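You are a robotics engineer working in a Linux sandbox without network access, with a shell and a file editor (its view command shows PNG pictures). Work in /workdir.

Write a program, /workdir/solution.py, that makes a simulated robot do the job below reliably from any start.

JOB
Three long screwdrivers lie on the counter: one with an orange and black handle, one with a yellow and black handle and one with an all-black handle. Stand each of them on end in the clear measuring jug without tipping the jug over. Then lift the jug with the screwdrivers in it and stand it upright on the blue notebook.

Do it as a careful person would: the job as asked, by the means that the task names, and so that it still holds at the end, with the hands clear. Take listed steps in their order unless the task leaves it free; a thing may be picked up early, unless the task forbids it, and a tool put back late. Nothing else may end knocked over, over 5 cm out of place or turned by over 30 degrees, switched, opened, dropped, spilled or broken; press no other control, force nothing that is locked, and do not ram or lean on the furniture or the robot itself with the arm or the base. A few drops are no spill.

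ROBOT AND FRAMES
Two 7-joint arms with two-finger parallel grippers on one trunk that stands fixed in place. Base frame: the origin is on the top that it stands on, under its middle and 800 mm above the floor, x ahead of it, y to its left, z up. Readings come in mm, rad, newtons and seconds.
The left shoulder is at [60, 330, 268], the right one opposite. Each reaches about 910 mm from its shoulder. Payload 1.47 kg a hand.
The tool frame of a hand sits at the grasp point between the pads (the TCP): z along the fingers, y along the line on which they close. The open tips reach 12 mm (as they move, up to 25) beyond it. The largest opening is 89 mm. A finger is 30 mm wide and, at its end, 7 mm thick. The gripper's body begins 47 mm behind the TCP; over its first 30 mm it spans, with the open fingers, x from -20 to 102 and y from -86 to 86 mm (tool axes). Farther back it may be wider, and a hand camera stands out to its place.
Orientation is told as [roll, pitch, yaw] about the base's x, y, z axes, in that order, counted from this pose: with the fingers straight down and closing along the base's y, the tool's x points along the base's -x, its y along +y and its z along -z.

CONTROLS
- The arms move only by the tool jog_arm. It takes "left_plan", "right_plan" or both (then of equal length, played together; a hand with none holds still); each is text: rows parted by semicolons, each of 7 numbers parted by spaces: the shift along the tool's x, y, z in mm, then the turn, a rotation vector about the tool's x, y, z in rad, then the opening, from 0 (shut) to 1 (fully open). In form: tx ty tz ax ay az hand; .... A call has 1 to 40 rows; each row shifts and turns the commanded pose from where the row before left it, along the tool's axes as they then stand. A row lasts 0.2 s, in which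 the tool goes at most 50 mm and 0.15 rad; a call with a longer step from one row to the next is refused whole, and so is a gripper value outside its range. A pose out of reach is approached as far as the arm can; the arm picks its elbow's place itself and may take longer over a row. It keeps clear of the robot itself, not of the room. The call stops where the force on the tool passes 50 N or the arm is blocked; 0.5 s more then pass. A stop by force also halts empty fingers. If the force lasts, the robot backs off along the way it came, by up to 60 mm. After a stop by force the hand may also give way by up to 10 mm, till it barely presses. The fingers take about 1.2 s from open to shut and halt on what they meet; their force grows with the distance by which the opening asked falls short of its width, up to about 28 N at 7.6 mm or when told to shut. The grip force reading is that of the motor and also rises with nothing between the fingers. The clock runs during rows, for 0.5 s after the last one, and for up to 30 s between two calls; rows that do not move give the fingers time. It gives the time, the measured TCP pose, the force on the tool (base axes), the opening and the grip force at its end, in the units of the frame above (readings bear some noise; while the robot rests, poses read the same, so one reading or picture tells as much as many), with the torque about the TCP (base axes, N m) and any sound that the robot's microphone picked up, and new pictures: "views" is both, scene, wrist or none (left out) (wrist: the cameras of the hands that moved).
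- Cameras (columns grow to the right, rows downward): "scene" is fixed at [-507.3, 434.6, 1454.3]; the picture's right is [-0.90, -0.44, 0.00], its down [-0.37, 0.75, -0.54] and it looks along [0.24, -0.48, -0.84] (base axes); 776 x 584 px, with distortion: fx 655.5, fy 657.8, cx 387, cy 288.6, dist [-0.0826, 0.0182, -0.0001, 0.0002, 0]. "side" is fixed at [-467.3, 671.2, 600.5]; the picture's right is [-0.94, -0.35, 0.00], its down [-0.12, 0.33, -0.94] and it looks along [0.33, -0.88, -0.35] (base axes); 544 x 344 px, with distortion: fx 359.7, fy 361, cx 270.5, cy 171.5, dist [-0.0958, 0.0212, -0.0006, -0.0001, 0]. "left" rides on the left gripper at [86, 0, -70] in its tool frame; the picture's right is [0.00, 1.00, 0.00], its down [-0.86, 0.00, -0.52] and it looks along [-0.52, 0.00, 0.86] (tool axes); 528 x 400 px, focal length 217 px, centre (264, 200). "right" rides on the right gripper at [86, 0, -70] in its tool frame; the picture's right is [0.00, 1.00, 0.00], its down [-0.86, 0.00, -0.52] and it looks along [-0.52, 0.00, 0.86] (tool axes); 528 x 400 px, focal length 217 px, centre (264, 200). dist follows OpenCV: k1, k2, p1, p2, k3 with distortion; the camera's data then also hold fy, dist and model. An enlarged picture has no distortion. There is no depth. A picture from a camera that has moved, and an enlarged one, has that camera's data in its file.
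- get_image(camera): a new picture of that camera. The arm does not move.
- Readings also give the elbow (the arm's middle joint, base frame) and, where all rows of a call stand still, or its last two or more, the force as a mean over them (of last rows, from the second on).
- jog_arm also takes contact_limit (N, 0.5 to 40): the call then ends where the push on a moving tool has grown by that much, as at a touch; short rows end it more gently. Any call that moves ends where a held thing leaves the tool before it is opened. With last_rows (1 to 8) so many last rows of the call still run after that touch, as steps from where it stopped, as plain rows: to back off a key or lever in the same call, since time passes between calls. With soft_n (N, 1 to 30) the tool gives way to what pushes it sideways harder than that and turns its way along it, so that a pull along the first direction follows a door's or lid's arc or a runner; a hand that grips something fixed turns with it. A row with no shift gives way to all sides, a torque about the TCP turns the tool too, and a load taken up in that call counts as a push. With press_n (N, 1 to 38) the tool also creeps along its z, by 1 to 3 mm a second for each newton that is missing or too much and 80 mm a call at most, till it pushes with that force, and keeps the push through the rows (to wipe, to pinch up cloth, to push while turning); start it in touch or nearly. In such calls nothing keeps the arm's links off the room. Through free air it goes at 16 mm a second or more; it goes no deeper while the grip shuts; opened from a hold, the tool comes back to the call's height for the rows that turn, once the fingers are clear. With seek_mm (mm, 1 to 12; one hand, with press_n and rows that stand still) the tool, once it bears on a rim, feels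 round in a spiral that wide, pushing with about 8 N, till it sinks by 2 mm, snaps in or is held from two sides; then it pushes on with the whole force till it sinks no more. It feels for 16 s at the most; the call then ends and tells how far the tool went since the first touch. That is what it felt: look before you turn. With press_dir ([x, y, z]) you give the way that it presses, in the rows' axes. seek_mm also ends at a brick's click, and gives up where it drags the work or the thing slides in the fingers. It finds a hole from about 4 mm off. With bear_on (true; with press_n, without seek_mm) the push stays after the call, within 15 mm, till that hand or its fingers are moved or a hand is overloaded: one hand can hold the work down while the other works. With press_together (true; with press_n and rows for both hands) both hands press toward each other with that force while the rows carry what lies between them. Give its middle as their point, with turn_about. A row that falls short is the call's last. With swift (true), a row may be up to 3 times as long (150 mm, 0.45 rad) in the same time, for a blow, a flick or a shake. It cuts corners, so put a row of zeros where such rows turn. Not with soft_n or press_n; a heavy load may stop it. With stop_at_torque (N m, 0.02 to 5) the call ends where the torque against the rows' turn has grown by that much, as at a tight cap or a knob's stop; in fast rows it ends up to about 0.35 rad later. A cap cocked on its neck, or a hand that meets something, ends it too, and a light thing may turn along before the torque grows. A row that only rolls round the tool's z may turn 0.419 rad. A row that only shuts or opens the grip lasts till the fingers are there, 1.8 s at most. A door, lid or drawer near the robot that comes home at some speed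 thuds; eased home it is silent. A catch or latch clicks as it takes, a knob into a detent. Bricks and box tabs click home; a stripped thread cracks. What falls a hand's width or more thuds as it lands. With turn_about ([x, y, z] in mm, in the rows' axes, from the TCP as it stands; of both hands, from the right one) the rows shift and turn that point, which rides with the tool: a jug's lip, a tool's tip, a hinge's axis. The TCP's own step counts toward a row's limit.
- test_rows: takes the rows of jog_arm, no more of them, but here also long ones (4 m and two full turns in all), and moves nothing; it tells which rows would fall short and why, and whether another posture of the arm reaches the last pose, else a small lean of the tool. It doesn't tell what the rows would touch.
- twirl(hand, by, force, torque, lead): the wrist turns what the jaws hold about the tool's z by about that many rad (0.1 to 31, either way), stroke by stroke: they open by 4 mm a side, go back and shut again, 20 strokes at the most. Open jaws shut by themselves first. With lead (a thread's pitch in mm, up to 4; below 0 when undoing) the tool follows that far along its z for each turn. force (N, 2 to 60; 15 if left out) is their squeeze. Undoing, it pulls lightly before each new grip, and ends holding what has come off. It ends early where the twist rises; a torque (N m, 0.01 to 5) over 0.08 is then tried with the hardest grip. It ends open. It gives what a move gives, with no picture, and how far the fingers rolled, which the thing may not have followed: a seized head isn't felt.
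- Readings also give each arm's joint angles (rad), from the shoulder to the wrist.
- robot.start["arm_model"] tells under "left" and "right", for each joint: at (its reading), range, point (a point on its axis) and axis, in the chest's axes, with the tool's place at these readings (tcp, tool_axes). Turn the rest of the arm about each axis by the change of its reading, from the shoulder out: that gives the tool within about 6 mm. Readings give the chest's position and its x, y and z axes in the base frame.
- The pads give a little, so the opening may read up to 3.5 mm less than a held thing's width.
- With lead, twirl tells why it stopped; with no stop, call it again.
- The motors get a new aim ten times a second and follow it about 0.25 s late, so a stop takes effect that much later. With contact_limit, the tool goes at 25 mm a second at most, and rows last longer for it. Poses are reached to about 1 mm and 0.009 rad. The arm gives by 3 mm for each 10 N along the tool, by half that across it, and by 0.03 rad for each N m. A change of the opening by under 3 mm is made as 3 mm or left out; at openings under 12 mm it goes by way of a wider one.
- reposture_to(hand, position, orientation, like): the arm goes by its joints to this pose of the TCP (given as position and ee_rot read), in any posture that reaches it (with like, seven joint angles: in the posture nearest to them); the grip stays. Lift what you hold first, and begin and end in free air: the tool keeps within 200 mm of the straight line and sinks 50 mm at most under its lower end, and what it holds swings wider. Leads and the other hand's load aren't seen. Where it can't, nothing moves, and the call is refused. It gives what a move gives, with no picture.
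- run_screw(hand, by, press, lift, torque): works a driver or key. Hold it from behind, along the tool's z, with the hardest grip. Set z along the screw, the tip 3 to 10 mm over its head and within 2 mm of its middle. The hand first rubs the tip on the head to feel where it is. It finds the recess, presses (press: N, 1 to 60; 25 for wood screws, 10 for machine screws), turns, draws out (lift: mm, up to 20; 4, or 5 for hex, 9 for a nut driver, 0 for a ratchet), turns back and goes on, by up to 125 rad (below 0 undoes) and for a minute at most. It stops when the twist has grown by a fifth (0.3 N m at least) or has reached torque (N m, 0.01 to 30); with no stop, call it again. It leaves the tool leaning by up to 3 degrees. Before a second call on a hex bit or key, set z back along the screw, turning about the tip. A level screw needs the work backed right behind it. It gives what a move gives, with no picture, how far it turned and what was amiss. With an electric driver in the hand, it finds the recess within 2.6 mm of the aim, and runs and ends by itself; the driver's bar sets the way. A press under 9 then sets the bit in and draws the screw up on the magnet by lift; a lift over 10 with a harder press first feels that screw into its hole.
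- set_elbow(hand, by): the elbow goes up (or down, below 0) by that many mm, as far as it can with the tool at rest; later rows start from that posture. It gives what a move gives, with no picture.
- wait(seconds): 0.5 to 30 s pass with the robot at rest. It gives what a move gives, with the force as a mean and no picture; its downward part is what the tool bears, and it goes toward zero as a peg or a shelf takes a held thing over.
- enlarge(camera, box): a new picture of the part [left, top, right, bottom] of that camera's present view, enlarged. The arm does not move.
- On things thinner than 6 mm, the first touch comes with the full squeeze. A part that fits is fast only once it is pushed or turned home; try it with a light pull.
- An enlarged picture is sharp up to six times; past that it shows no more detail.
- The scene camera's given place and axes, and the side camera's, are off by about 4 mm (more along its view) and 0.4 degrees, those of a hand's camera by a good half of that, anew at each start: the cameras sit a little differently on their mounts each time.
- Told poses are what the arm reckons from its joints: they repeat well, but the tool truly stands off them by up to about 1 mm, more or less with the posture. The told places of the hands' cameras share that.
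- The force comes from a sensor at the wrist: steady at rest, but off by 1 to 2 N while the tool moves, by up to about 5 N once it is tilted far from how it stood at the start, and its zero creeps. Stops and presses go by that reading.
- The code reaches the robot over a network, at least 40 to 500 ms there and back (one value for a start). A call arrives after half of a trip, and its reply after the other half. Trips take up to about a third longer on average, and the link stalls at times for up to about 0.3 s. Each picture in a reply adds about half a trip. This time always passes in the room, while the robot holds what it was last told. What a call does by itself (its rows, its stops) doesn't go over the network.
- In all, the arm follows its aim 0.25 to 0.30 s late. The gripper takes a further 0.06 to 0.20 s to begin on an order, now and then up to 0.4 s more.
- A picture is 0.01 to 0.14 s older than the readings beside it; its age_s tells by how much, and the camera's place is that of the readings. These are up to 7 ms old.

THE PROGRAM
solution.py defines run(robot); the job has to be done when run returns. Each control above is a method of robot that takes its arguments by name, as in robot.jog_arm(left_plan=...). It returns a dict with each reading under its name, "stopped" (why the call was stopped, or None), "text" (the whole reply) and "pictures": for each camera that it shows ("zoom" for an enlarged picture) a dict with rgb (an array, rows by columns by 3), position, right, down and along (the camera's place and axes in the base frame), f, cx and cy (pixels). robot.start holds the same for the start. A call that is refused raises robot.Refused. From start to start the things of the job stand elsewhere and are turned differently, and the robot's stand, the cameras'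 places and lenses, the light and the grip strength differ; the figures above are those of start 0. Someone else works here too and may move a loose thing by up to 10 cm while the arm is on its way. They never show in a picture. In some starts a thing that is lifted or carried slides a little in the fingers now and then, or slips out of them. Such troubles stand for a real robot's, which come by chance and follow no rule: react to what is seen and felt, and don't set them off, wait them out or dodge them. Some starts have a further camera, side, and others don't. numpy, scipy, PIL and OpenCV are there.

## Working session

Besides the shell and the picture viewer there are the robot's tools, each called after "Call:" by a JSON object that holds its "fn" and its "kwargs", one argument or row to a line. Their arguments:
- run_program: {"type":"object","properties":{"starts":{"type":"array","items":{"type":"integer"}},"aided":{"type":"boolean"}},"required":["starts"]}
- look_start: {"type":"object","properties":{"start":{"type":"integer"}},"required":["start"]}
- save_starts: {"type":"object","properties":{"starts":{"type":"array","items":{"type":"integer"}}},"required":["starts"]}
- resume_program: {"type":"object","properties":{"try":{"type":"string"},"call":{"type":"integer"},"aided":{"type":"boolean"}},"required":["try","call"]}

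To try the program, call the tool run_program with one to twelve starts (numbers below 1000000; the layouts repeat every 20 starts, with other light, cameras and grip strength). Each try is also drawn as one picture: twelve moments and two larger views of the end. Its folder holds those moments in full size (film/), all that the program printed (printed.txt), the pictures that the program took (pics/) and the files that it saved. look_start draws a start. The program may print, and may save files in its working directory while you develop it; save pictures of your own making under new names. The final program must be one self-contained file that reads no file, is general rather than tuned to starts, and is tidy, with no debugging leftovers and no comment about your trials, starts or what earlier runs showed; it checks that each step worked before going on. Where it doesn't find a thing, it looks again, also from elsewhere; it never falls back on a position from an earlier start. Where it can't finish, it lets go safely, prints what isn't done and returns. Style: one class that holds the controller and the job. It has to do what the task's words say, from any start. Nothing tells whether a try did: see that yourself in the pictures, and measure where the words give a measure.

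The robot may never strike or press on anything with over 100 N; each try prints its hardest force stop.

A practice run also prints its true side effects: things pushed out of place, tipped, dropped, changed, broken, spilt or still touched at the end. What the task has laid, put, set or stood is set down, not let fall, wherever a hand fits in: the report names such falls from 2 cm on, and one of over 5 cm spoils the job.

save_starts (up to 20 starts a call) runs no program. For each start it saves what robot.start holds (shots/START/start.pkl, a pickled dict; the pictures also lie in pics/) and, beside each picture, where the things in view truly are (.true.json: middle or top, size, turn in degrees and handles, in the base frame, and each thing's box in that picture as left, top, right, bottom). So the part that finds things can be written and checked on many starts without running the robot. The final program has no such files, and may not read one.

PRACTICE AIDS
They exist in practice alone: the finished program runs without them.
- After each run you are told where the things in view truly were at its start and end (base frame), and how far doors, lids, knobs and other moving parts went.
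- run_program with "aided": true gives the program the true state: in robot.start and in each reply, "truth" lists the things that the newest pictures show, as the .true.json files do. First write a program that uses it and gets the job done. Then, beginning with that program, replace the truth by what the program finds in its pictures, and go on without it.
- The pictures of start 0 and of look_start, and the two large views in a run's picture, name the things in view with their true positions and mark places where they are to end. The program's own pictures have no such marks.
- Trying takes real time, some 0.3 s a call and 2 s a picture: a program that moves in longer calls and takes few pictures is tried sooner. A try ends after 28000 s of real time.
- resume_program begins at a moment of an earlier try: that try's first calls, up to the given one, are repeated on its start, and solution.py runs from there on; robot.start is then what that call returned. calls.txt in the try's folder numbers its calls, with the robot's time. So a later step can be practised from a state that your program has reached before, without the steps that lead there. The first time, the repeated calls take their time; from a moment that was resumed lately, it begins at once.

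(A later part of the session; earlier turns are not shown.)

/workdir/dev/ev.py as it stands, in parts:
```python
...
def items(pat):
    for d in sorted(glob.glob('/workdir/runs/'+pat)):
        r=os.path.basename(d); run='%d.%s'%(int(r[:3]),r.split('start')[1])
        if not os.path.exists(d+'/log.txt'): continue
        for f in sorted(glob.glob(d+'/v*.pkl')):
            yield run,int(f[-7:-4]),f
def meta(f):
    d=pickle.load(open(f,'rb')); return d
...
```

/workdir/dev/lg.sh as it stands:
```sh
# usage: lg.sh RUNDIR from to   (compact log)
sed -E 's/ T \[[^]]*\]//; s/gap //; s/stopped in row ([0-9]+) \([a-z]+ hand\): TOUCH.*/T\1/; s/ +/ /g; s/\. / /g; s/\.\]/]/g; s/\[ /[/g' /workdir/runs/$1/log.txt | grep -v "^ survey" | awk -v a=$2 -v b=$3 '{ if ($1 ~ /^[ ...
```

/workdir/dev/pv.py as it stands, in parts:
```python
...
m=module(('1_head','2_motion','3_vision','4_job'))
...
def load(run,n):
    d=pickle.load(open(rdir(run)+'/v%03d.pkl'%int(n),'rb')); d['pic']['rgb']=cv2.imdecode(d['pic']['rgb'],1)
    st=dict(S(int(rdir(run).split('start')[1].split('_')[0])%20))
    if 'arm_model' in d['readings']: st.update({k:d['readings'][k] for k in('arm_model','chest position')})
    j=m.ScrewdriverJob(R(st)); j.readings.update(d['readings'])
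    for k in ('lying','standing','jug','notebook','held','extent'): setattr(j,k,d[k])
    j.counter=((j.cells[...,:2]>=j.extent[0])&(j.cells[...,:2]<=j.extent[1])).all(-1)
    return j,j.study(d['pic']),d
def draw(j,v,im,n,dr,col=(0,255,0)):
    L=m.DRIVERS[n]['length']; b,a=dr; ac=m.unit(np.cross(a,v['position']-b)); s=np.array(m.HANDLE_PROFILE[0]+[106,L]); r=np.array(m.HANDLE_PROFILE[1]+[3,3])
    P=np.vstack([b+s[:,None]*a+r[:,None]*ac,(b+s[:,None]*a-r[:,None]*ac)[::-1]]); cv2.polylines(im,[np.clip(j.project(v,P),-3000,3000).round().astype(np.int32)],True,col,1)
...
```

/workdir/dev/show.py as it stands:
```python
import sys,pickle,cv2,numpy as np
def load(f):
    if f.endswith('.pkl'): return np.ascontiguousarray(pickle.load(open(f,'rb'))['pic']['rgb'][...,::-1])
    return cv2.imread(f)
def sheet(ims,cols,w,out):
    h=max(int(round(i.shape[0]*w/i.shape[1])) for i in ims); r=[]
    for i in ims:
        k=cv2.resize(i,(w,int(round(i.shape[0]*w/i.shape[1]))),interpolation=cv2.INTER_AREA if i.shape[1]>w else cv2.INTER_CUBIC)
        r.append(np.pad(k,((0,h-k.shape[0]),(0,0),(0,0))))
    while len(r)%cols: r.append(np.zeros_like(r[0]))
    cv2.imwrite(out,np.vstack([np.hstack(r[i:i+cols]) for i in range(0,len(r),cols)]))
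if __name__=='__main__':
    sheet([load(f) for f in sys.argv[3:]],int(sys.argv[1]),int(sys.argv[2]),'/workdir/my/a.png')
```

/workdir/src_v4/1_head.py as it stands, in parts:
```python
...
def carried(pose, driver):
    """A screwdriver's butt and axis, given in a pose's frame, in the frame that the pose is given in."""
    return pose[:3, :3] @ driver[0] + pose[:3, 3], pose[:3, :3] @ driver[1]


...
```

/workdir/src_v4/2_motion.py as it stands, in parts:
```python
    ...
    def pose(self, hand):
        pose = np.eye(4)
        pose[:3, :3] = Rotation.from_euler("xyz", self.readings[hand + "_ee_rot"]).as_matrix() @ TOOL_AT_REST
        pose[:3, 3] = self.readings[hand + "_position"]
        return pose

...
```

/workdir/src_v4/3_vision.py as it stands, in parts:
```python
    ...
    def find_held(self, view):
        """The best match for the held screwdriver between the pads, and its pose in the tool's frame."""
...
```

```bash
cd /workdir && grep -n "TASK\|SETBACK\|held \|plan [pbl][ira][ciy]\|STOP\|pick_up/set_op" runs/017_start37/log.txt | sed -E 's/ T \[[^]]*\]//' | cut -c1-150 | sed -n 30,200p
```

```text
122:   held 102 0.31 flip +1 slant 81 tip change 182 along -65
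123:   plan lay_down 38 [0.5, 0.5, 0.5]
124:103 rep l bring_over_jug/lay_down [ 78. 713. 116.] gap 0.0 F [-0.2, 0.1, -0.2]  dq 2.02 STOP stopped (left hand): the held thing left the tool; th
126:SETBACK RuntimeError('stopped (left hand): the held thing left the tool; the commanded pose is now the measured one')
127:TASK handle_driver black 103
141:   plan pick_up 26 [0.8, 1.1, 1.1]
143:115 jog l pick_up/set_opening [ 94. 746. 116.] gap 61.5 F [0.0, 0.1, 0.0]  rows 1 lim None 
147:119 jog l pick_up/set_opening [ 94. 746.  30.] gap 33.6 F [-0.2, 0.2, 0.3]  rows 1 lim None 
149:   held 121 0.51 flip +1 slant 81 tip change 26 along -2
150:   held 122 0.52 flip +1 slant 81 tip change 25 along -3
151:   plan lay_down 33 [0.8, 0.9, 0.9]
152:123 rep l bring_over_jug/lay_down [240. 672. 120.] gap 0.0 F [-0.6, 0.6, -0.5]  dq 0.17 STOP stopped (left hand): the held thing left the tool; th
153:SETBACK RuntimeError('stopped (left hand): the held thing left the tool; the commanded pose is now the measured one')
154:TASK handle_driver black 123
169:   plan pick_up 29 [0.9, 1.1, 1.4]
173:138 jog l pick_up/set_opening [153. 721. 116.] gap 61.9 F [-0.2, 0.3, 0.2]  rows 1 lim None 
177:142 jog l pick_up/set_opening [154. 723.  32.] gap 30.0 F [-0.5, -0.1, 1.0]  rows 1 lim None 
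179:   held 144 0.48 flip +1 slant 72 tip change 44 along -5
180:   held 145 0.47 flip +1 slant 72 tip change 42 along -4
181:   plan lay_down 36 [0.7, 0.9, 1.0]
185:149 jog l lower/glide [350. 635.  43.] gap 30.0 F [-0.3, 0.4, -0.3]  rows 19 lim 2 STOP stopped in row 13 (left hand): TOUCH now l
189:SETBACK RuntimeError('the black screwdriver has to be taken anew')
190:TASK handle_driver yellow 152
195:   plan pick_up 35 [2.0, 2.7, 2.8]
199:160 jog l pick_up/set_opening [281. 406. 117.] gap 61.9 F [-0.5, 0.3, 0.2]  rows 1 lim None 
203:164 jog l pick_up/set_opening [282. 408.  33.] gap 30.0 F [-0.8, 1.0, 0.2]  rows 1 lim None 
205:   held 166 0.66 flip +1 slant 52 tip change 0 along -0
206:   plan bring_over_jug 40 [2.3, 2.6, 2.6]
213:   held 173 0.84 flip +1 slant 53 tip change 6 along -0
217:177 jog l lower/glide [486. 463. 200.] gap 30.0 F [-0.9, 0.9, 0.6]  rows 30 lim 1.5 STOP stopped in row 20 (left hand): TOUCH now l
230:TASK handle_driver black 186
235:   plan pick_up 38 [1.1, 1.2, 1.3]
238:193 jog l pick_up/set_opening [350. 635. 115.] gap 61.9 F [0.0, 0.2, -0.1]  rows 1 lim None 
242:197 jog l pick_up/set_opening [350. 636.  30.] gap 29.6 F [-0.3, 0.2, -0.2]  rows 1 lim None 
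244:   held 199 0.48 flip +1 slant 81 tip change 38 along -2
245:   held 200 0.49 flip +1 slant 81 tip change 40 along -2
246:   plan lay_down 31 [0.8, 1.0, 1.0]
250:204 jog l lower/glide [328. 466.  61.] gap 0.0 F [0.0, 0.5, -0.2]  rows 20 lim 2 STOP stopped in row 1 (left hand): the held thing left the tool; 
253:SETBACK RuntimeError('the black screwdriver has to be taken anew')
254:TASK handle_driver black 206
259:   plan pick_up 40 [0.7, 0.9, 0.9]
261:212 jog l pick_up/set_opening [332. 463. 116.] gap 61.5 F [0.1, 0.5, -0.1]  rows 1 lim None 
265:216 jog l pick_up/set_opening [332. 462.  32.] gap 30.0 F [-0.4, 1.1, 0.5]  rows 1 lim None 
267:   held 218 0.52 flip +1 slant 72 tip change 42 along -4
268:   held 219 0.54 flip +1 slant 72 tip change 36 along -3
269:   plan lay_down 34 [0.6, 0.7, 0.8]
273:223 jog l lower/glide [317. 430.  32.] gap 30.0 F [-0.3, 0.6, 0.0]  rows 20 lim 2 STOP stopped in row 19 (left hand): TOUCH now l
277:SETBACK RuntimeError('the black screwdriver has to be taken anew')
278:TASK handle_driver black 226
283:   plan pick_up 40 [0.8, 1.0, 1.1]
285:232 jog l pick_up/set_opening [315. 424. 117.] gap 61.9 F [0.2, 0.8, 0.0]  rows 1 lim None 
289:236 jog l pick_up/set_opening [315. 424.  32.] gap 30.0 F [-0.6, 0.7, 0.7]  rows 1 lim None 
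291:   held 238 0.37 flip +1 slant 62 tip change 56 along -9
292:   held 239 0.37 flip +1 slant 62 tip change 44 along -7
293:   plan lay_down 33 [0.7, 0.8, 0.9]
297:243 jog l lower/glide [317. 379.  32.] gap 30.0 F [0.4, 1.0, 0.2]  rows 19 lim 2 STOP stopped in row 19 (left hand): TOUCH now l
301:SETBACK RuntimeError('the black screwdriver has to be taken anew')
302:TASK handle_driver black 246
307:   plan pick_up 40 [1.0, 1.1, 1.1]
309:252 jog l pick_up/set_opening [324. 387. 117.] gap 61.9 F [0.2, 0.8, 0.1]  rows 1 lim None 
313:256 jog l pick_up/set_opening [324. 387.  32.] gap 30.0 F [-0.4, 1.4, 0.4]  rows 1 lim None 
315:   held 258 0.49 flip +1 slant 52 tip change 18 along -5
316:   held 259 0.47 flip +1 slant 52 tip change 22 along -5
317:   plan lay_down 28 [0.9, 1.1, 1.2]
321:263 jog l lower/glide [321. 438.  32.] gap 30.0 F [-0.1, 0.8, 0.8]  rows 19 lim 2 STOP stopped in row 19 (left hand): TOUCH now l
325:SETBACK RuntimeError('the black screwdriver has to be taken anew')
326:TASK handle_driver black 266
331:   plan pick_up 40 [0.7, 0.9, 1.1]
333:272 jog l pick_up/set_opening [323. 439. 116.] gap 61.9 F [-0.1, 0.5, -0.1]  rows 1 lim None 
337:276 jog l pick_up/set_opening [323. 438.  32.] gap 30.0 F [-0.2, 0.7, -0.1]  rows 1 lim None 
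339:   held 278 0.40 flip +1 slant 72 tip change 48 along -5
340:   held 279 0.38 flip +1 slant 72 tip change 50 along -5
341:   plan lay_down 32 [0.4, 0.9, 1.1]
345:283 jog l lower/glide [321. 438.  32.] gap 30.0 F [-0.4, 0.5, 0.0]  rows 20 lim 2 STOP stopped in row 20 (left hand): TOUCH now l
349:SETBACK RuntimeError('the black screwdriver has to be taken anew')
350:TASK handle_driver black 286
355:   plan pick_up 40 [0.9, 1.3, 1.3]
357:292 jog l pick_up/set_opening [317. 427. 115.] gap 61.9 F [0.0, 0.6, -0.1]  rows 1 lim None 
361:296 jog l pick_up/set_opening [316. 429.  30.] gap 29.6 F [0.3, 0.5, -0.1]  rows 1 lim None 
363:   held 298 0.46 flip +1 slant 81 tip change 46 along -7
364:   held 299 0.42 flip +1 slant 81 tip change 39 along -6
365:   plan lay_down 34 [0.5, 0.5, 0.6]
369:303 jog l lower/glide [300. 483.  30.] gap 29.6 F [-0.3, 0.4, 0.5]  rows 19 lim 2 STOP stopped in row 18 (left hand): TOUCH now l
373:SETBACK RuntimeError('the black screwdriver has to be taken anew')
```

```bash
cd /workdir && cat dev/pv.py; cat dev/vt.py; cat dev/ev2.py; grep -n "held \|STOP.*left the" runs/017_start*/log.txt | grep -v "start29\|start37" | sed -E 's/runs.017_//; s/.log.txt:[0-9]+: +/ /' | cut -c1-90 | awk '{printf "%s %s %s sl%s tip%s | ", $1,$3,$4,$8,$11} END{print ""}' | fold -w 220
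```

```text
import sys,glob; sys.path.insert(0,'/workdir/dev')
from vt import *
m=module(('1_head','2_motion','3_vision','4_job'))
def rdir(run):
    r,_,k=str(run).partition('.')
    return glob.glob('/workdir/runs/%03d_start%s'%(int(r),k or '*'))[0]
def load(run,n):
    d=pickle.load(open(rdir(run)+'/v%03d.pkl'%int(n),'rb')); d['pic']['rgb']=cv2.imdecode(d['pic']['rgb'],1)
    st=dict(S(int(rdir(run).split('start')[1].split('_')[0])%20))
    if 'arm_model' in d['readings']: st.update({k:d['readings'][k] for k in('arm_model','chest position')})
    j=m.ScrewdriverJob(R(st)); j.readings.update(d['readings'])
    for k in ('lying','standing','jug','notebook','held','extent'): setattr(j,k,d[k])
    j.counter=((j.cells[...,:2]>=j.extent[0])&(j.cells[...,:2]<=j.extent[1])).all(-1)
    return j,j.study(d['pic']),d
def draw(j,v,im,n,dr,col=(0,255,0)):
    L=m.DRIVERS[n]['length']; b,a=dr; ac=m.unit(np.cross(a,v['position']-b)); s=np.array(m.HANDLE_PROFILE[0]+[106,L]); r=np.array(m.HANDLE_PROFILE[1]+[3,3])
    P=np.vstack([b+s[:,None]*a+r[:,None]*ac,(b+s[:,None]*a-r[:,None]*ac)[::-1]]); cv2.polylines(im,[np.clip(j.project(v,P),-3000,3000).round().astype(np.int32)],True,col,1)
def drawjug(j,v,im,jug,col=(255,255,0)):
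    a=np.linspace(-np.pi,np.pi,61); r=59+11.8*np.exp(-(a/.3)**2); P=m.heading(a+jug[2]+np.pi)*r[:,None]+[jug[0],jug[1],jug[3]+145]
    for p in j.project(v,P)[::2]: cv2.circle(im,tuple(np.clip(p,-99,9999).round().astype(int).tolist()),1,col,-1)
if __name__=='__main__':
    ims=[]; run=sys.argv[1]
    for n in sys.argv[2:]:
        if ':' in n: run,n=n.split(':')
        j,v,d=load(run,n.rstrip('p')); im=paint(v) if n.endswith('p') else np.ascontiguousarray(v['rgb'][...,::-1]); txt=''
        if 'inspect_jug' in d['why'] and j.jug is not None:
            sc,jug=j.spot_jug(v,j.jug,25,1.); drawjug(j,v,im,jug); txt+='J%.2f'%sc; j.jug=jug
            for nm in j.standing:
                sc,dr=j.find_standing(v,nm); draw(j,v,im,nm,dr); txt+=' %s%.2f'%(nm[0],sc)
        else:
            for nm,dr in {**j.lying,**j.standing}.items(): draw(j,v,im,nm,dr)
            if j.jug is not None: drawjug(j,v,im,j.jug)
        if j.held: draw(j,v,im,j.held[1],m.carried(j.pose(j.held[0]),j.held[2]),(255,0,255))
        cv2.putText(im,'%s:%s %s'%(run,n,txt),(4,16),0,.55,(255,255,255),2); ims.append(im)
    sheet(ims,min(4,len(ims)),480 if len(ims)>3 else 600,'/workdir/my/a.png')
import sys,json,pickle,time,types; sys.path.insert(0,'/workdir/dev')
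import numpy as np, cv2
from show import sheet
np.set_printoptions(precision=2,suppress=True,linewidth=200)
def module(parts=('1_head','2_motion','3_vision')):
    m=types.ModuleType('sol'); exec(compile(''.join(open(f'/workdir/src/{p}.py').read() for p in parts),'sol','exec'),m.__dict__); return m
S=lambda i: pickle.load(open(f'/workdir/shots/{i}/start.pkl','rb'))
def truth(i):
    T={}
    for c in ('scene','side','left','right'):
        try: T.update({t['name']:t for t in json.load(open(f'/workdir/shots/{i}/pics/000_{c}.true.json'))['things']})
        except FileNotFoundError: pass
    return T
NAMES={'orange':'cross screwdriver','yellow':'flat screwdriver','black':'nut driver'}
LEN={'orange':204,'yellow':214,'black':229}
def tdriver(T,n):
    t=T[NAMES[n]]; c=np.array(t['centre'],float); d=c-np.array(t['handles'][0]); d/=np.linalg.norm(d)
    if t['tilt']<10 and abs(d[2])<.2: y=np.radians(t['yaw']); d=np.array([np.cos(y),np.sin(y),0])
    return c-d*LEN[n]/2,d
def tjug(T):
    t=T['measuring jug']; y=np.radians(t['yaw']); return np.array([t['centre'][0]-15*np.cos(y),t['centre'][1]-15*np.sin(y),y,t['foot_top_z'][0]])
class R:
    class Refused(Exception): pass
    def __init__(s,st): s.start=st
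def paint(v):
    im=v['bare'][...,None]*[40,40,120]+v['orange'][...,None]*[0,128,255]+v['yellow'][...,None]*[0,255,255]+v['black'][...,None]*[255,255,255]+v['blue'][...,None]*[255,0,0]+(1-v['seen'][...,None])*v['rgb'][...,::-1]*[.2,.5,.2]
    return np.clip(im,0,255).astype(np.uint8)
if __name__=='__main__':
    m=module(); ims=[]
    for i in map(int,sys.argv[2:]):
        s=S(i); j=m.ScrewdriverJob(R(s)); t=time.time(); v=j.study(s['pictures'][sys.argv[1]]); ims.append(paint(v))
    print(time.time()-t); sheet(ims,4,480,'/workdir/my/a.png')
from ev import *
def q(x): return np.percentile(x,[0,10,50,90,100]).round(2) if len(x) else '-'
kind=sys.argv[1]
if kind=='hover':
    out={}
    for run,n,f in items(sys.argv[2]):
        d=meta(f)
        if 'check_driver_in_place' not in d['why']: continue
        j,v,d=load(run,n); T=j.pose(d['cam'])[:3,3]; nm=min(j.lying,key=lambda k:np.linalg.norm(j.place_of(k)-T)); b,a=j.lying[nm]
        if T[2]<100: continue
        sc,dr=j.find_lying(v,nm,b+50*a,130); B,A=td(d,nm); e=B+50*A-dr[0]-50*dr[1]
        out.setdefault((np.sign(j.pose(d['cam'])[:3,0]@a),nm=='black'),[]).append((sc,e@A,e@np.cross(m.UP,A),np.degrees(m.angle_between(m.bearing(A),m.bearing(dr[1])))))
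    for k,x in out.items(): x=np.array(x); print(k,len(x),*[q(c) for c in x.T])
if kind=='start':
    out={}; t0=time.time()
    for i in range(20):
        s=S(i); T=truth(i); j=m.ScrewdriverJob(R(s)); V={c:j.study(s['pictures'][c]) for c in('left','right','scene')}
        for v in V.values(): j.carve(v)
        for c,v in V.items():
            for nm in m.DRIVERS:
                sc,dr=j.find_lying(v,nm); B,A=tdriver(T,nm); e=np.linalg.norm((B+50*A-dr[0]-50*dr[1])[:2]); ok=e<25 and A@dr[1]>.9
                out.setdefault((c=='scene',nm=='black',ok),[]).append(sc)
                if ok!=(sc>.42) and sc>.3 : print(i,c,nm,'%.2f'%sc,ok,round(e))
    for k in sorted(out): print('scene,black,ok',k,len(out[k]),q(out[k]))
    print(time.time()-t0)
if kind=='look':
    out={}
    for run,n,f in items(sys.argv[2]):
        d=meta(f)
        if d['why'][-1]!='look_at' or (n>130 and n%3): continue
        j,v,d=load(run,n)
        for nm in m.DRIVERS:
            if nm in j.standing or (j.held and j.held[1]==nm): continue
            sc,dr=j.find_lying(v,nm); B,A=td(d,nm); e=np.linalg.norm((B+50*A-dr[0]-50*dr[1])[:2]); ok=e<25 and A@dr[1]>.9
            out.setdefault((nm=='black',ok),[]).append((sc,e))
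            if not ok and sc>.4: print(run,n,nm,'%.2f'%sc,round(e))
    for k in sorted(out): x=np.array(out[k]); print('black,ok',k,len(x),q(x[:,0]),q(x[:,1]))
if kind=='held':
    ims=[]
    for run,n,f in items(sys.argv[2]):
        d=meta(f)
        if not(d['held'] and d['cam'] in('left','right') and d['why'][-1] in('check_jug_in_place','check_grip','measure_held')): continue
        j,v,d=load(run,n); h,nm,dr=j.held; sc,fit=j.find_held(v); T=j.pose(h); L=LEN[nm]
        b,a=m.carried(T,dr); s0=j.outline_match(v,nm,b[None],a[None])[0]; pit=lambda d: np.degrees(np.arcsin(d[1][2]))
        tr=''
        for k in (n+1,n+2):
            try: e=meta(f[:-7]+'%03d.pkl'%k)
            except FileNotFoundError: continue
            t=m.carried(np.linalg.inv(T),td(e,nm))
            if abs(t[0][1])<5 and np.linalg.norm(t[0])<60: tr='true %s %.0f'%(t[0][::2].round(),pit(t))
        print(run,n,nm[0],'%.2f->%.2f'%(s0,sc),'belief',dr[0][::2].round(),'%.0f'%pit(dr),'fit',fit[0][::2].round(),'%.0f'%pit(fit),tr)
        im=np.ascontiguousarray(v['rgb'][...,::-1]); draw(j,v,im,nm,(b,a),(255,0,255)); draw(j,v,im,nm,m.carried(T,fit)); cv2.putText(im,'%s:%s'%(run,n),(4,24),0,.9,(255,255,255),2); ims.append(im)
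    sheet([cv2.resize(ims[k][60:340,180:350],None,fx=2,fy=2) for k in (4,8,9,10,12,15,16,18,21,23)],5,340,'/workdir/my/a.png')
if kind=='held2':
    for run,n,f in items(sys.argv[2]):
        d=meta(f)
        if not(d['held'] and d['cam'] in('left','right') and d['why'][-1] in('check_jug_in_place','check_grip','measure_held')): continue
        j,v,d=load(run,n); h,nm,(b,a)=j.held; L=LEN[nm]; out=[]; ac=np.cross([0,1,0],a); g=b-(b@a)*a
        for ds,dz,dp in ((0,0,0),(20,0,0),(0,8,.4),(-10,0,-.4)):
            A=np.cos(dp)*a+np.sin(dp)*ac; j.held=(h,nm,(g+dz*ac+(b@a+ds)*A,A)); sc,fit=j.find_held(v); e=fit[0]+L*fit[1]-b-L*a
            out.append('%.2f %3.0f %3.0f'%(sc,e@a,e@ac))
        print(run,n,nm[0],'flip%+.0f'%np.sign(a[0]),' | '.join(out))
start22 20 0.96 sl90 tip5 | start22 24 1.08 sl88 tip3 | start22 51 0.55 sl62 tip3 | start22 54 0.89 sl62 tip6 | start22 82 0.77 sl72 tip2 | start22 84 1.03 sl72 tip4 | start25 17 0.73 sl72 tip13 | start25 20 0.92 sl70 ti
p1 | start25 46 0.68 sl62 tip34 | start25 49 0.75 sl54 tip2 | start25 78 0.68 sl72 tip4 | start25 81 0.98 sl77 tip10 | start25 83 1.01 sl73 tip1 | start28 34 0.60 sl62 tip8 | start28 37 0.77 sl60 tip18 | start28 39 0.84 
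sl54 tip2 | start28 68 0.71 sl62 tip5 | start28 76 0.92 sl61 tip5 | start28 102 0.92 sl81 tip6 | start28 108 1.04 sl79 tip10 | start28 110 1.05 sl76 tip0 | start30 19 0.63 sl72 tip15 | start30 23 1.03 sl70 tip15 | start3
0 25 1.05 sl75 tip1 | start30 52 0.98 sl90 tip13 | start30 56 0.94 sl87 tip0 | start30 82 0.80 sl105 tip19 | start30 85 0.65 sl101 tip2 | start31 16 0.93 sl62 tip11 | start31 19 0.96 sl60 tip1 | start31 46 0.48 sl72 tip2
 | start31 51 0.84 sl73 tip1 | start31 78 0.69 sl62 tip37 | start31 83 0.84 sl52 tip3 | start33 19 0.62 sl120 tip6 | start33 20 0.60 sl118 tip4 | start33 45 0.86 sl52 tip5 | start33 48 0.98 sl51 tip1 | start33 76 0.76 sl
62 tip16 | start33 79 0.84 sl58 tip18 | start33 81 0.88 sl53 tip4 | start33 107 0.42 sl62 tip9 | start33 111 0.64 sl62 tip74 | start33 113 0.73 sl41 tip1 | start34 18 0.46 sl62 tip35 | start34 19 0.45 sl62 tip38 | start3
4 45 0.78 sl62 tip6 | start34 48 1.04 sl60 tip2 | start34 75 0.64 sl62 tip15 | start34 79 0.77 sl58 tip2 | start34 106 0.77 sl72 tip7 | start34 108 1.07 sl68 tip2 | start35 20 0.75 sl72 tip7 | start35 24 0.84 sl70 tip8 |
 start35 51 0.74 sl72 tip2 | start35 55 1.06 sl72 tip8 | start35 83 0.67 sl72 tip5 | start35 85 1.05 sl74 tip2 | start38 18 0.67 sl90 tip13 | start38 21 0.84 sl89 tip5 | start38 47 0.64 sl62 tip14 | start38 50 0.92 sl59 
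tip2 | start38 75 0.78 sl90 tip21 | start38 78 0.95 sl87 tip1 | start39 19 0.72 sl72 tip4 | start39 22 1.06 sl71 tip3 | start39 49 0.73 sl62 tip6 | start39 53 0.66 sl61 tip1 | start39 78 0.89 sl72 tip10 | start39 81 1.01
 sl75 tip25 | start39 83 1.08 sl67 tip2 | 
```

```bash
cd /workdir && cat > dev/hv.py <<'EOF'
from pv import *
ims=[]
for a in sys.argv[1:]:
    run,n=a.split(':'); j,v,d=load(run,n); h,nm,dr=j.held; sc,fit=j.find_held(v); T=j.pose(h)
    im=np.ascontiguousarray(v['rgb'][...,::-1]); im=(255*(im/255.)**.7).astype(np.uint8); im=cv2.resize(im,None,fx=2,fy=2,interpolation=cv2.INTER_CUBIC)
    v2={**v,'f':v['f']*2,'cx':v['cx']*2,'cy':v['cy']*2}
    draw(j,v2,im,nm,m.carried(T,dr),(255,0,255)); draw(j,v2,im,nm,m.carried(T,fit))
    im=im[60:800,340:720].copy(); cv2.putText(im,'%s %.2f'%(a,sc),(4,24),0,.8,(255,255,255),2); ims.append(im)
sheet(ims,5,380,'/workdir/my/a.png')
EOF
python dev/hv.py 17.29:134 17.29:195 17.37:238 17.37:278 17.34:18
```

```text
(no output)
```

View /workdir/my/a.png

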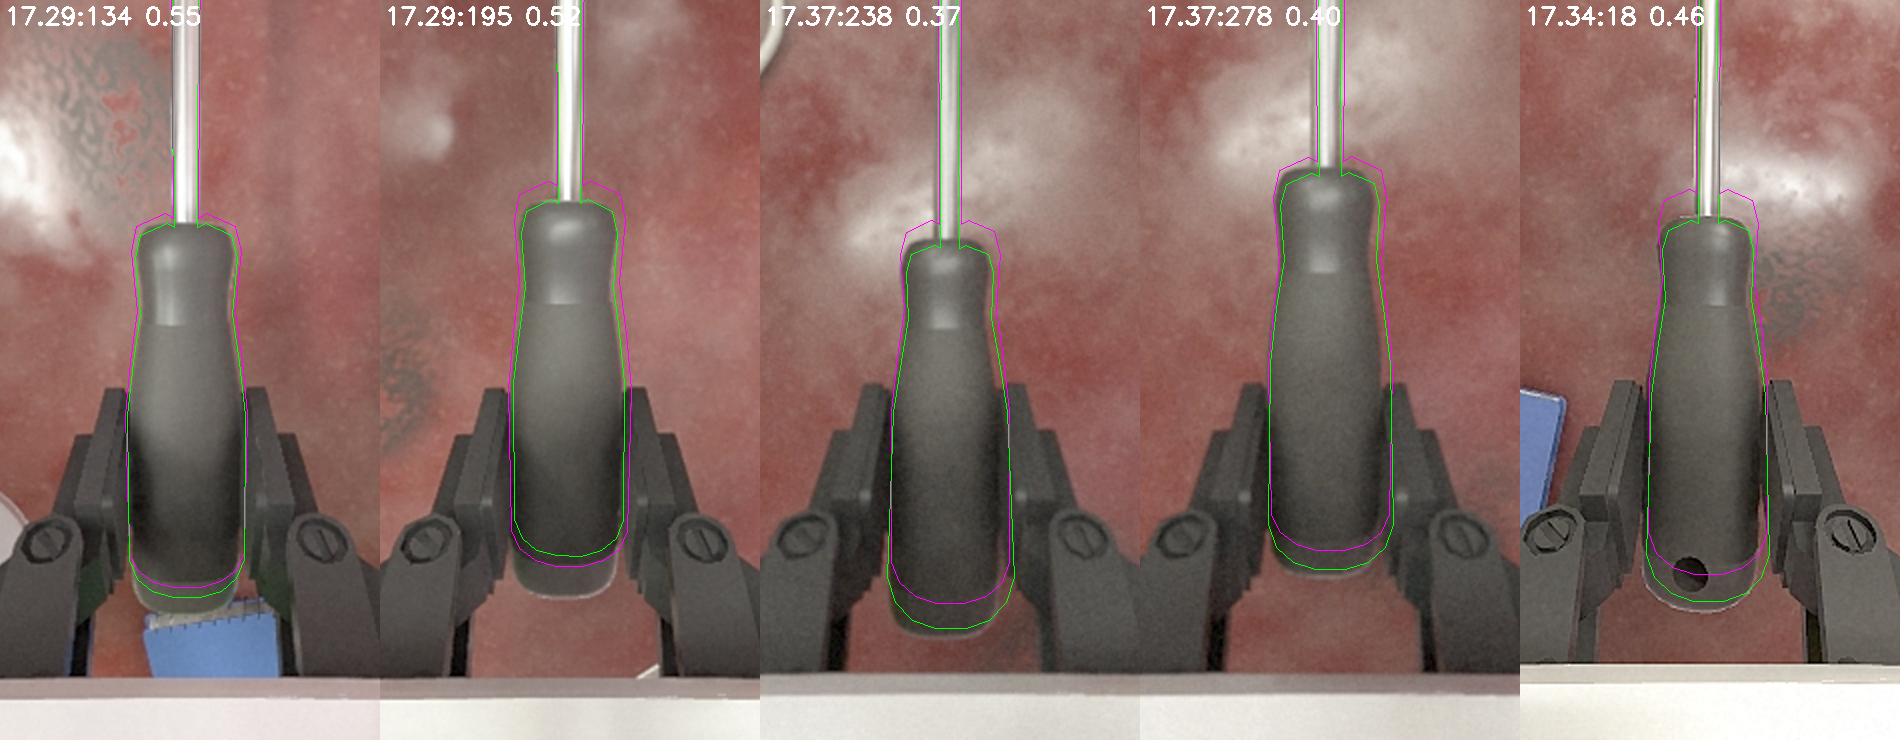

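```bash
cd /workdir && cat dev/ev.py | head -20; cat > /tmp/w.py <<'EOF'
import sys; sys.path.insert(0,'/workdir/dev')
from ev import *
P0=[list(x) for x in m.HANDLE_PROFILE]
for run,n,f in items('017*'):
    d=meta(f)
    if d['why'][-1]!='measure_held': continue
    g=d['readings'][d['held'][0]+'_finger_gap']
    if g>32.6 or (n%2 and run.endswith(('29','37'))): continue
    j,v,d=load(run,n); h,nm,(b,a)=j.held; L=LEN[nm]; out=[]
    w=np.clip(g/33.6,.88,1)
    for prof in ([1,1],[w,1],[w,w]):
        m.HANDLE_PROFILE=(P0[0],np.array(P0[1])*np.interp(P0[0],(70,88),prof))
        sc,fit=j.find_held(v); e=fit[0]+L*fit[1]-b-L*a; out.append('%.2f al %3.0f ac %3.0f'%(sc,e@a,e@np.cross([0,1,0],a)))
    m.HANDLE_PROFILE=P0
    print(run,n,nm[0],g,'st %.0f'%-(b@a),' | '.join(out),flush=True)
EOF
timeout 500 python /tmp/w.py
```

```text
from pv import *
import os
def items(pat):
    for d in sorted(glob.glob('/workdir/runs/'+pat)):
        r=os.path.basename(d); run='%d.%s'%(int(r[:3]),r.split('start')[1])
        if not os.path.exists(d+'/log.txt'): continue
        for f in sorted(glob.glob(d+'/v*.pkl')):
            yield run,int(f[-7:-4]),f
def meta(f):
    d=pickle.load(open(f,'rb')); return d
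def td(d,n):
    t=d['T'][NAMES[n]]; c=np.array(t['centre'],float); a=m.unit(c-np.array(t['handles'][0])); return c-a*LEN[n]/2,a
if __name__=='__main__':
    kind=sys.argv[1]; ims=[]
    for run,n,f in items(sys.argv[2]):
        d=meta(f)
        if kind=='stand' and d['why']==['inspect_jug','close_up'] and d['standing']:
            j,v,d=load(run,n); sc,jug=j.spot_jug(v,j.jug,25,1.)
            if sc>.33: j.jug=jug
            im=np.ascontiguousarray(v['rgb'][...,::-1]); txt=''
17.28 76 o 32.5 st 21 0.92 al  -0 ac   5 | 0.93 al  -0 ac   5 | 0.94 al  -0 ac   5
17.29 60 y 32.5 st 36 1.08 al   1 ac  -1 | 1.02 al   2 ac   2 | 1.04 al   2 ac   3
17.29 134 b 29.9 st 42 0.55 al  -3 ac -21 | 0.59 al  -2 ac -15 | 0.70 al  -2 ac  -7
17.29 156 b 29.9 st 35 0.47 al  -2 ac -16 | 0.53 al  -1 ac -22 | 0.58 al  -1 ac  -3
17.29 176 b 29.9 st 28 0.49 al  -4 ac -24 | 0.53 al  -2 ac -18 | 0.58 al  -1 ac -17
17.29 196 b 29.9 st 35 0.52 al  -3 ac -29 | 0.59 al  -4 ac -26 | 0.69 al  -2 ac -11
17.29 232 b 29.9 st 42 0.48 al  -4 ac -30 | 0.49 al  -2 ac -11 | 0.59 al  -1 ac  -7
17.33 48 y 31.8 st 26 0.98 al   1 ac  -1 | 0.94 al   1 ac  -1 | 0.95 al   1 ac  -1
17.33 79 b 31.8 st 32 0.84 al  -2 ac -18 | 0.86 al  -2 ac -22 | 0.87 al  -2 ac -20
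17.33 81 b 31.8 st 32 0.88 al   0 ac  -4 | 0.89 al   1 ac  -6 | 0.90 al   0 ac  -2
17.33 107 o 30.0 st 13 0.42 al  -9 ac  -1 | 0.48 al -19 ac -49 | 0.45 al -19 ac -48
17.33 111 o 30.0 st 23 0.64 al  -4 ac -74 | 0.56 al  -7 ac -50 | 0.64 al  -4 ac -38
17.33 113 o 28.5 st 4 0.73 al   1 ac   1 | 0.62 al -10 ac  27 | 0.66 al -14 ac  37
17.37 144 b 30.0 st 35 0.48 al  -5 ac -43 | 0.46 al  -5 ac -45 | 0.51 al  -2 ac -30
17.37 166 y 30.0 st 16 0.66 al  -0 ac  -0 | 0.73 al  -1 ac   5 | 0.77 al  -1 ac   5
17.37 200 b 29.6 st 38 0.49 al  -2 ac -40 | 0.42 al  -1 ac -38 | 0.46 al   2 ac  -1
17.37 218 b 30.0 st 35 0.52 al  -4 ac -42 | 0.50 al  -6 ac -56 | 0.53 al  -1 ac -16
17.37 238 b 30.0 st 38 0.37 al  -9 ac -55 | 0.36 al  -7 ac -42 | 0.40 al  -6 ac   5
17.37 258 b 30.0 st 27 0.49 al  -5 ac -17 | 0.45 al  -4 ac -11 | 0.53 al  -4 ac  -8
17.37 278 b 30.0 st 28 0.40 al  -5 ac -47 | 0.37 al  -3 ac -35 | 0.44 al  -2 ac  -6
17.37 298 b 29.6 st 38 0.46 al  -7 ac -45 | 0.43 al -27 ac -87 | 0.50 al  -1 ac -10
17.38 78 o 32.0 st 37 0.95 al   1 ac   1 | 0.88 al   1 ac   0 | 0.86 al   3 ac  12
17.39 22 y 32.6 st 29 1.06 al   0 ac  -3 | 1.06 al   1 ac  -3 | 1.09 al   1 ac   2
17.39 78 o 32.0 st 25 0.89 al  -1 ac  10 | 0.80 al  -1 ac  14 | 0.82 al  -1 ac  13
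17.39 81 o 32.0 st 27 1.01 al   5 ac -24 | 0.98 al   4 ac -28 | 0.99 al   5 ac -27
17.39 83 o 32.0 st 17 1.08 al   0 ac  -2 | 1.05 al   0 ac  -2 | 1.05 al   0 ac  -2
```

```bash
cd /workdir && grep -B12 -A6 "SETBACK" runs/017_start25/log.txt | grep -v "^   survey" | cut -c1-190; echo ------; grep -B8 -A6 "SETBACK" runs/017_start28/log.txt | cut -c1-220; echo -----;  grep -B8 -A4 "SETBACK.*get down" runs/017_start37/log.txt | cut -c1-220
```

```text
   plan look_at 28 [1.3, 1.3, 1.5]
105 rep r inspect_jug/look_at [-482. -336.  314.] gap 88.9 F [0.2, 0.1, 0.0] T [-0.03, 0.03, -0.01]  dq 0.03 
   jug 107 inspect_jug 0.45 [0. 1.] [jug [-0.  3.] yaw 60 z 0/0 tilt 0]
   standing 107 0.35 [black grip [ 15. -27.   8.] tip [ 6. 25.  2.] ] side 81 lean 16 tip [28.  3.]
   jug 108 jug_in_scene 0.44 [-6.  2.] [jug [6. 0.] yaw 21 z 0/0 tilt 0]
   in jug ['yellow', 'black', 'orange']
109 jog r move_jug/set_opening [-482. -336.  314.] gap 27.6 F [0.2, -0.1, 0.3] T [0.01, 0.02, -0.01]  rows 1 lim None 
   plan move_jug 22 [2.6, 2.7, 2.8]
110 rep r handle_jug/move_jug [-578. -405.  226.] gap 35.1 F [-0.2, -2.4, 29.4] T [-0.39, -0.26, 0.02]  dq 0.05 
   jug 111 check_jug_in_place 0.46 [-5. -4.] [jug [4. 5.] yaw 35 z 0/-1 tilt 2]
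112 jog r move_jug/glide [-578. -404.  226.] gap 24.7 F [0.1, 0.3, 0.5] T [-0.03, 0.02, -0.01]  rows 20 lim 2.5 STOP stopped in row 2 (right hand): TOUCH now l
113 jog r move_jug/glide [-581. -406.  295.] gap 28.1 F [0.1, 0.1, 0.1] T [-0.02, 0.02, 0.0]  rows 8 lim None 
SETBACK RuntimeError("the fingers meet the jug's rim")
TASK handle_jug  113
114 jog r take_hand/set_opening [-580. -406.  295.] gap 88.9 F [0.2, -0.1, 0.0] T [0.01, 0.03, -0.01]  rows 1 lim None 
   plan look_at 25 [0.8, 0.9, 1.0]
115 rep r inspect/look_at [-595. -473.  284.] gap 88.9 F [0.4, -0.2, 0.1] T [0.02, 0.07, -0.02]  dq 0.03 
116 rep r inspect/look_at [-557. -576.  241.] gap 88.9 F [0.6, 0.1, 0.4] T [0.0, 0.07, -0.03]  dq 0.03 
------
   plan pick_up 37 [0.5, 0.9, 1.0]
9 rep l handle_driver/pick_up [250. 519. 185.] gap 88.9 F [0.0, -0.4, 0.1] T [0.06, 0.0, 0.01]  dq 0.06 
10 rep l handle_driver/pick_up [203. 542. 117.] gap 88.9 F [0.2, -0.4, 0.0] T [0.06, 0.02, 0.02]  dq 0.09 
11 jog l pick_up/set_opening [203. 542. 117.] gap 61.9 F [0.2, -0.4, 0.3] T [0.07, 0.04, 0.01]  rows 1 lim None 
   lying 12 fine_aim 0.88 [black grip [ 2.  1. -0.] tip [ 3.  2. -0.] ] change [-1. -4.  0.]
13 jog l pick_up/glide [199. 539.  84.] gap 61.9 F [0.0, -0.3, 0.2] T [0.06, 0.0, 0.03]  rows 3 lim None 
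14 jog l pick_up/glide [200. 542.  43.] gap 62.3 F [1.3, 1.1, 2.3] T [0.05, -0.09, 0.01]  rows 13 lim 5 STOP stopped in row 13 (left hand): TOUCH now l
15 jog l pick_up/glide [200. 538. 117.] gap 61.9 F [0.0, -0.4, -0.1] T [0.05, -0.01, 0.02]  rows 7 lim None 
SETBACK RuntimeError('the hand does not get down to the black screwdriver')
TASK handle_driver black 15
16 jog l take_hand/set_opening [200. 538. 117.] gap 88.9 F [0.1, -0.4, 0.0] T [0.05, 0.01, 0.02]  rows 1 lim None 
   plan look_at 40 [0.7, 0.7, 0.7]
17 rep l inspect/look_at [309. 564. 230.] gap 88.9 F [0.1, -0.1, 0.1] T [0.01, 0.01, 0.0]  dq 0.06 
18 rep l inspect/look_at [436. 476. 311.] gap 88.9 F [0.1, -0.2, 0.6] T [0.0, 0.01, 0.0]  dq 0.05 
   survey 20 ['black', 'jug', 'notebook', 'orange', 'yellow'] [orange grip [ 4.  2. -0.] tip [4. 2. 2.] ] [yellow grip [ 1.  0. -0.] tip [ 1. -3. -0.] ] [black grip [-3. -1. -0.] tip [-3. -3. -0.] ] [jug [ 0. -2.] yaw 2 
-----
   plan pick_up 22 [3.1, 3.2, 3.5]
39 rep l handle_driver/pick_up [306. 400. 197.] gap 88.8 F [0.0, 0.4, -0.2] T [-0.05, 0.0, 0.02]  dq 0.01 
40 rep l handle_driver/pick_up [275. 364. 116.] gap 88.8 F [0.1, 0.6, -0.2] T [-0.1, 0.02, 0.03]  dq 0.04 
41 jog l pick_up/set_opening [275. 364. 116.] gap 61.9 F [-0.1, 0.5, -0.4] T [-0.09, 0.0, 0.02]  rows 1 lim None 
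   lying 42 fine_aim 0.60 [yellow grip [ 4. -3. -0.] tip [ 5. -1. -0.] ] change [-3.  5.  0.]
43 jog l pick_up/glide [276. 367.  82.] gap 61.9 F [-0.1, 0.7, -0.2] T [-0.11, 0.01, 0.03]  rows 3 lim None 
44 jog l pick_up/glide [275. 367.  56.] gap 61.9 F [-0.7, -0.1, 1.7] T [-0.03, -0.04, 0.02]  rows 13 lim 5 STOP stopped in row 9 (left hand): TOUCH now li
45 jog l pick_up/glide [276. 367. 116.] gap 61.9 F [-0.1, 0.5, -0.5] T [-0.06, 0.01, 0.02]  rows 5 lim None 
SETBACK RuntimeError('the hand does not get down to the yellow screwdriver')
TASK handle_driver orange 45
46 jog l take_hand/set_opening [276. 367. 116.] gap 88.8 F [0.2, 0.4, -0.5] T [-0.05, 0.04, 0.02]  rows 1 lim None 
   plan look_at 40 [0.3, 0.3, 0.3]
47 rep l inspect/look_at [455. 420. 312.] gap 88.8 F [-0.1, 0.3, -0.1] T [-0.05, -0.03, -0.01]  dq 0.04 
```

```bash
cd /workdir && bash dev/lg.sh 017_start25 86 135 170; python dev/pv.py 17.25 96 104 107 111 
```

```text
86 wait [0.3, 0.3, -0.3] [-0.03, 0.04, 0.0] [-1.5, -0.3, -0.7] [-0.04, -0.09, -0.14]
87 jog r lower/glide [-486 -424 181] 33.5 F [-1.5, -0.5, 0.6] rows 30 lim 1.5 STOP T19
88 wait [0.3, 0.5, -0.4] [-0.06, 0.04, -0.01] [-1.4, -0.5, 0.6] [-0.04, -0.11, -0.15]
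 jug 89 jug_in_scene 0.20 [-4 2] [jug [5 2] yaw 135 z 0/0 tilt 0]
90 jog r let_go/set_opening [-486 -424 181] 59.5 F [-1.4, -0.4, 0.3] rows 1 lim None 
91 jog r stand_in_jug/glide [-426 -459 256] 59.5 F [-1.3, -0.2, 0.0] rows 12 lim None 
 plan look_at 26 [0.8, 0.8, 0.9]
92 rep r inspect/look_at [-461 -349 312] 59.5 F [0.0, -0.1, 0.9] dq 0.05 
 jug 95 inspect_jug 0.51 [1 1] [jug [1 3] yaw 72 z 0/0 tilt 0]
 standing 95 0.51 [orange grip [-3 4 252] tip [12 -2 251] ] side -65 lean 11 tip [2 -16]
 standing 95 0.61 [yellow grip [1 1 2] tip [14 6 5] ] side -132 lean 13 tip [-5 -7]
 standing 95 0.38 [black grip [1 2 2] tip [13 4 2] ] side 34 lean 2 tip [22 25]
 jug 96 jug_in_scene 0.58 [-5 2] [jug [6 0] yaw 132 z 0/0 tilt 0]
 in jug ['yellow', 'black', 'orange']
TASK handle_jug 96
97 jog r take_hand/set_opening [-460 -349 311] 88.9 F [0.4, -0.2, 0.3] rows 1 lim None 
 plan look_at 25 [0.4, 0.5, 0.7]
98 rep r inspect/look_at [-505 -652 242] 88.9 F [0.1, -0.1, 0.1] dq 0.03 
 plan look_at 27 [0.3, 0.3, 0.3]
101 rep r inspect/look_at [-474 -418 312] 88.9 F [-0.2, 0.2, 0.2] dq 0.04 
 jug 104 inspect_jug 0.53 [1 -1] [jug [-0 4] yaw 6 z 0/0 tilt 0]
 standing 104 0.38 [orange grip [1 2 0] tip [7 2 0] ] side -69 lean 9 tip [6 -19]
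 standing 104 0.57 [yellow grip [2 3 2] tip [9 16 6] ] side -135 lean 14 tip [-1 -13]
 standing 104 0.33 [black grip [3 5 2] tip [10 18 2] ] side 41 lean 3 tip [24 11]
 plan look_at 28 [1.3, 1.3, 1.5]
105 rep r inspect_jug/look_at [-482 -336 314] 88.9 F [0.2, 0.1, 0.0] dq 0.03 
 jug 107 inspect_jug 0.45 [0 1] [jug [-0 3] yaw 60 z 0/0 tilt 0]
 standing 107 0.35 [black grip [15 -27 8] tip [6 25 2] ] side 81 lean 16 tip [28 3]
 jug 108 jug_in_scene 0.44 [-6 2] [jug [6 0] yaw 21 z 0/0 tilt 0]
 in jug ['yellow', 'black', 'orange']
109 jog r move_jug/set_opening [-482 -336 314] 27.6 F [0.2, -0.1, 0.3] rows 1 lim None 
 plan move_jug 22 [2.6, 2.7, 2.8]
110 rep r handle_jug/move_jug [-578 -405 226] 35.1 F [-0.2, -2.4, 29.4] dq 0.05 
 jug 111 check_jug_in_place 0.46 [-5 -4] [jug [4 5] yaw 35 z 0/-1 tilt 2]
112 jog r move_jug/glide [-578 -404 226] 24.7 F [0.1, 0.3, 0.5] rows 20 lim 2.5 STOP T2
113 jog r move_jug/glide [-581 -406 295] 28.1 F [0.1, 0.1, 0.1] rows 8 lim None 
SETBACK RuntimeError("the fingers meet the jug's rim")
TASK handle_jug 113
114 jog r take_hand/set_opening [-580 -406 295] 88.9 F [0.2, -0.1, 0.0] rows 1 lim None 
 plan look_at 25 [0.8, 0.9, 1.0]
115 rep r inspect/look_at [-595 -473 284] 88.9 F [0.4, -0.2, 0.1] dq 0.03 
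116 rep r inspect/look_at [-557 -576 241] 88.9 F [0.6, 0.1, 0.4] dq 0.03 
 plan look_at 27 [0.3, 0.4, 0.7]
119 rep r inspect/look_at [-494 -309 312] 88.9 F [0.5, 0.2, 0.2] dq 0.00 
 jug 122 inspect_jug 0.33 [0 0] [jug [1 2] yaw 32 z 0/0 tilt 0]
 standing 122 0.58 [orange grip [0 1 1] tip [14 -2 0] ] side -68 lean 11 tip [-2 -17]
 standing 122 0.67 [yellow grip [1 0 -0] tip [12 9 7] ] side -139 lean 25 tip [28 11]
 standing 122 0.50 [black grip [2 1 9] tip [-5 15 7] ] side 175 lean 31 tip [39 19]
 plan look_at 29 [1.3, 1.3, 1.7]
123 rep r inspect_jug/look_at [-440 -247 282] 88.9 F [0.6, -0.5, 0.7] dq 0.12 
 jug 125 inspect_jug 0.57 [1 2] [jug [-0 0] yaw 4 z 0/0 tilt 0]
 jug 126 jug_in_scene 0.35 [-6 -0] [jug [6 1] yaw 22 z 0/0 tilt 0]
 in jug ['yellow', 'black', 'orange']
127 jog r move_jug/set_opening [-440 -247 282] 28.1 F [0.2, -0.2, 1.0] rows 1 lim None 
 plan move_jug 40 [0.2, 0.5, 0.5]
128 rep r handle_jug/move_jug [-458 -382 205] 28.1 F [0.1, -0.2, 0.2] dq 0.06 
 jug 129 check_jug_in_place 0.35 [-0 -2] [jug [0 2] yaw 7 z 0/0 tilt 0]
130 jog r move_jug/glide [-462 -381 135] 28.1 F [0.1, 0.2, 0.2] rows 16 lim 2.5 
131 wait [0.1, 0.5, -0.4] [-0.05, 0.02, 0.0] [0.3, -0.1, 0.3] [0.0, 0.04, -0.01]
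132 jog r carry_jug/set_opening [-462 -381 135] 5.2 F [-0.3, 0.6, 0.6] rows 1 lim None 
133 jog r carry_jug/glide [-462 -381 172] 5.2 F [0.2, 0.0, -4.3] rows 8 lim None 
134 wait [0.0, 0.4, -0.6] [-0.05, 0.01, 0.0] [0.1, -0.5, -4.3] [0.04, -0.24, -0.02]
135 jog r carry_jug/glide [-516 -654 173] 5.2 F [0.0, -0.1, -3.9] rows 24 lim None 
 notebook 136 0.44 [40 14]
 notebook 137 0.74 [-9 1]
```

```bash
cd /workdir && python dev/pv.py 17.25 95 104 107 111 122 125
```

```text
(no output)
```

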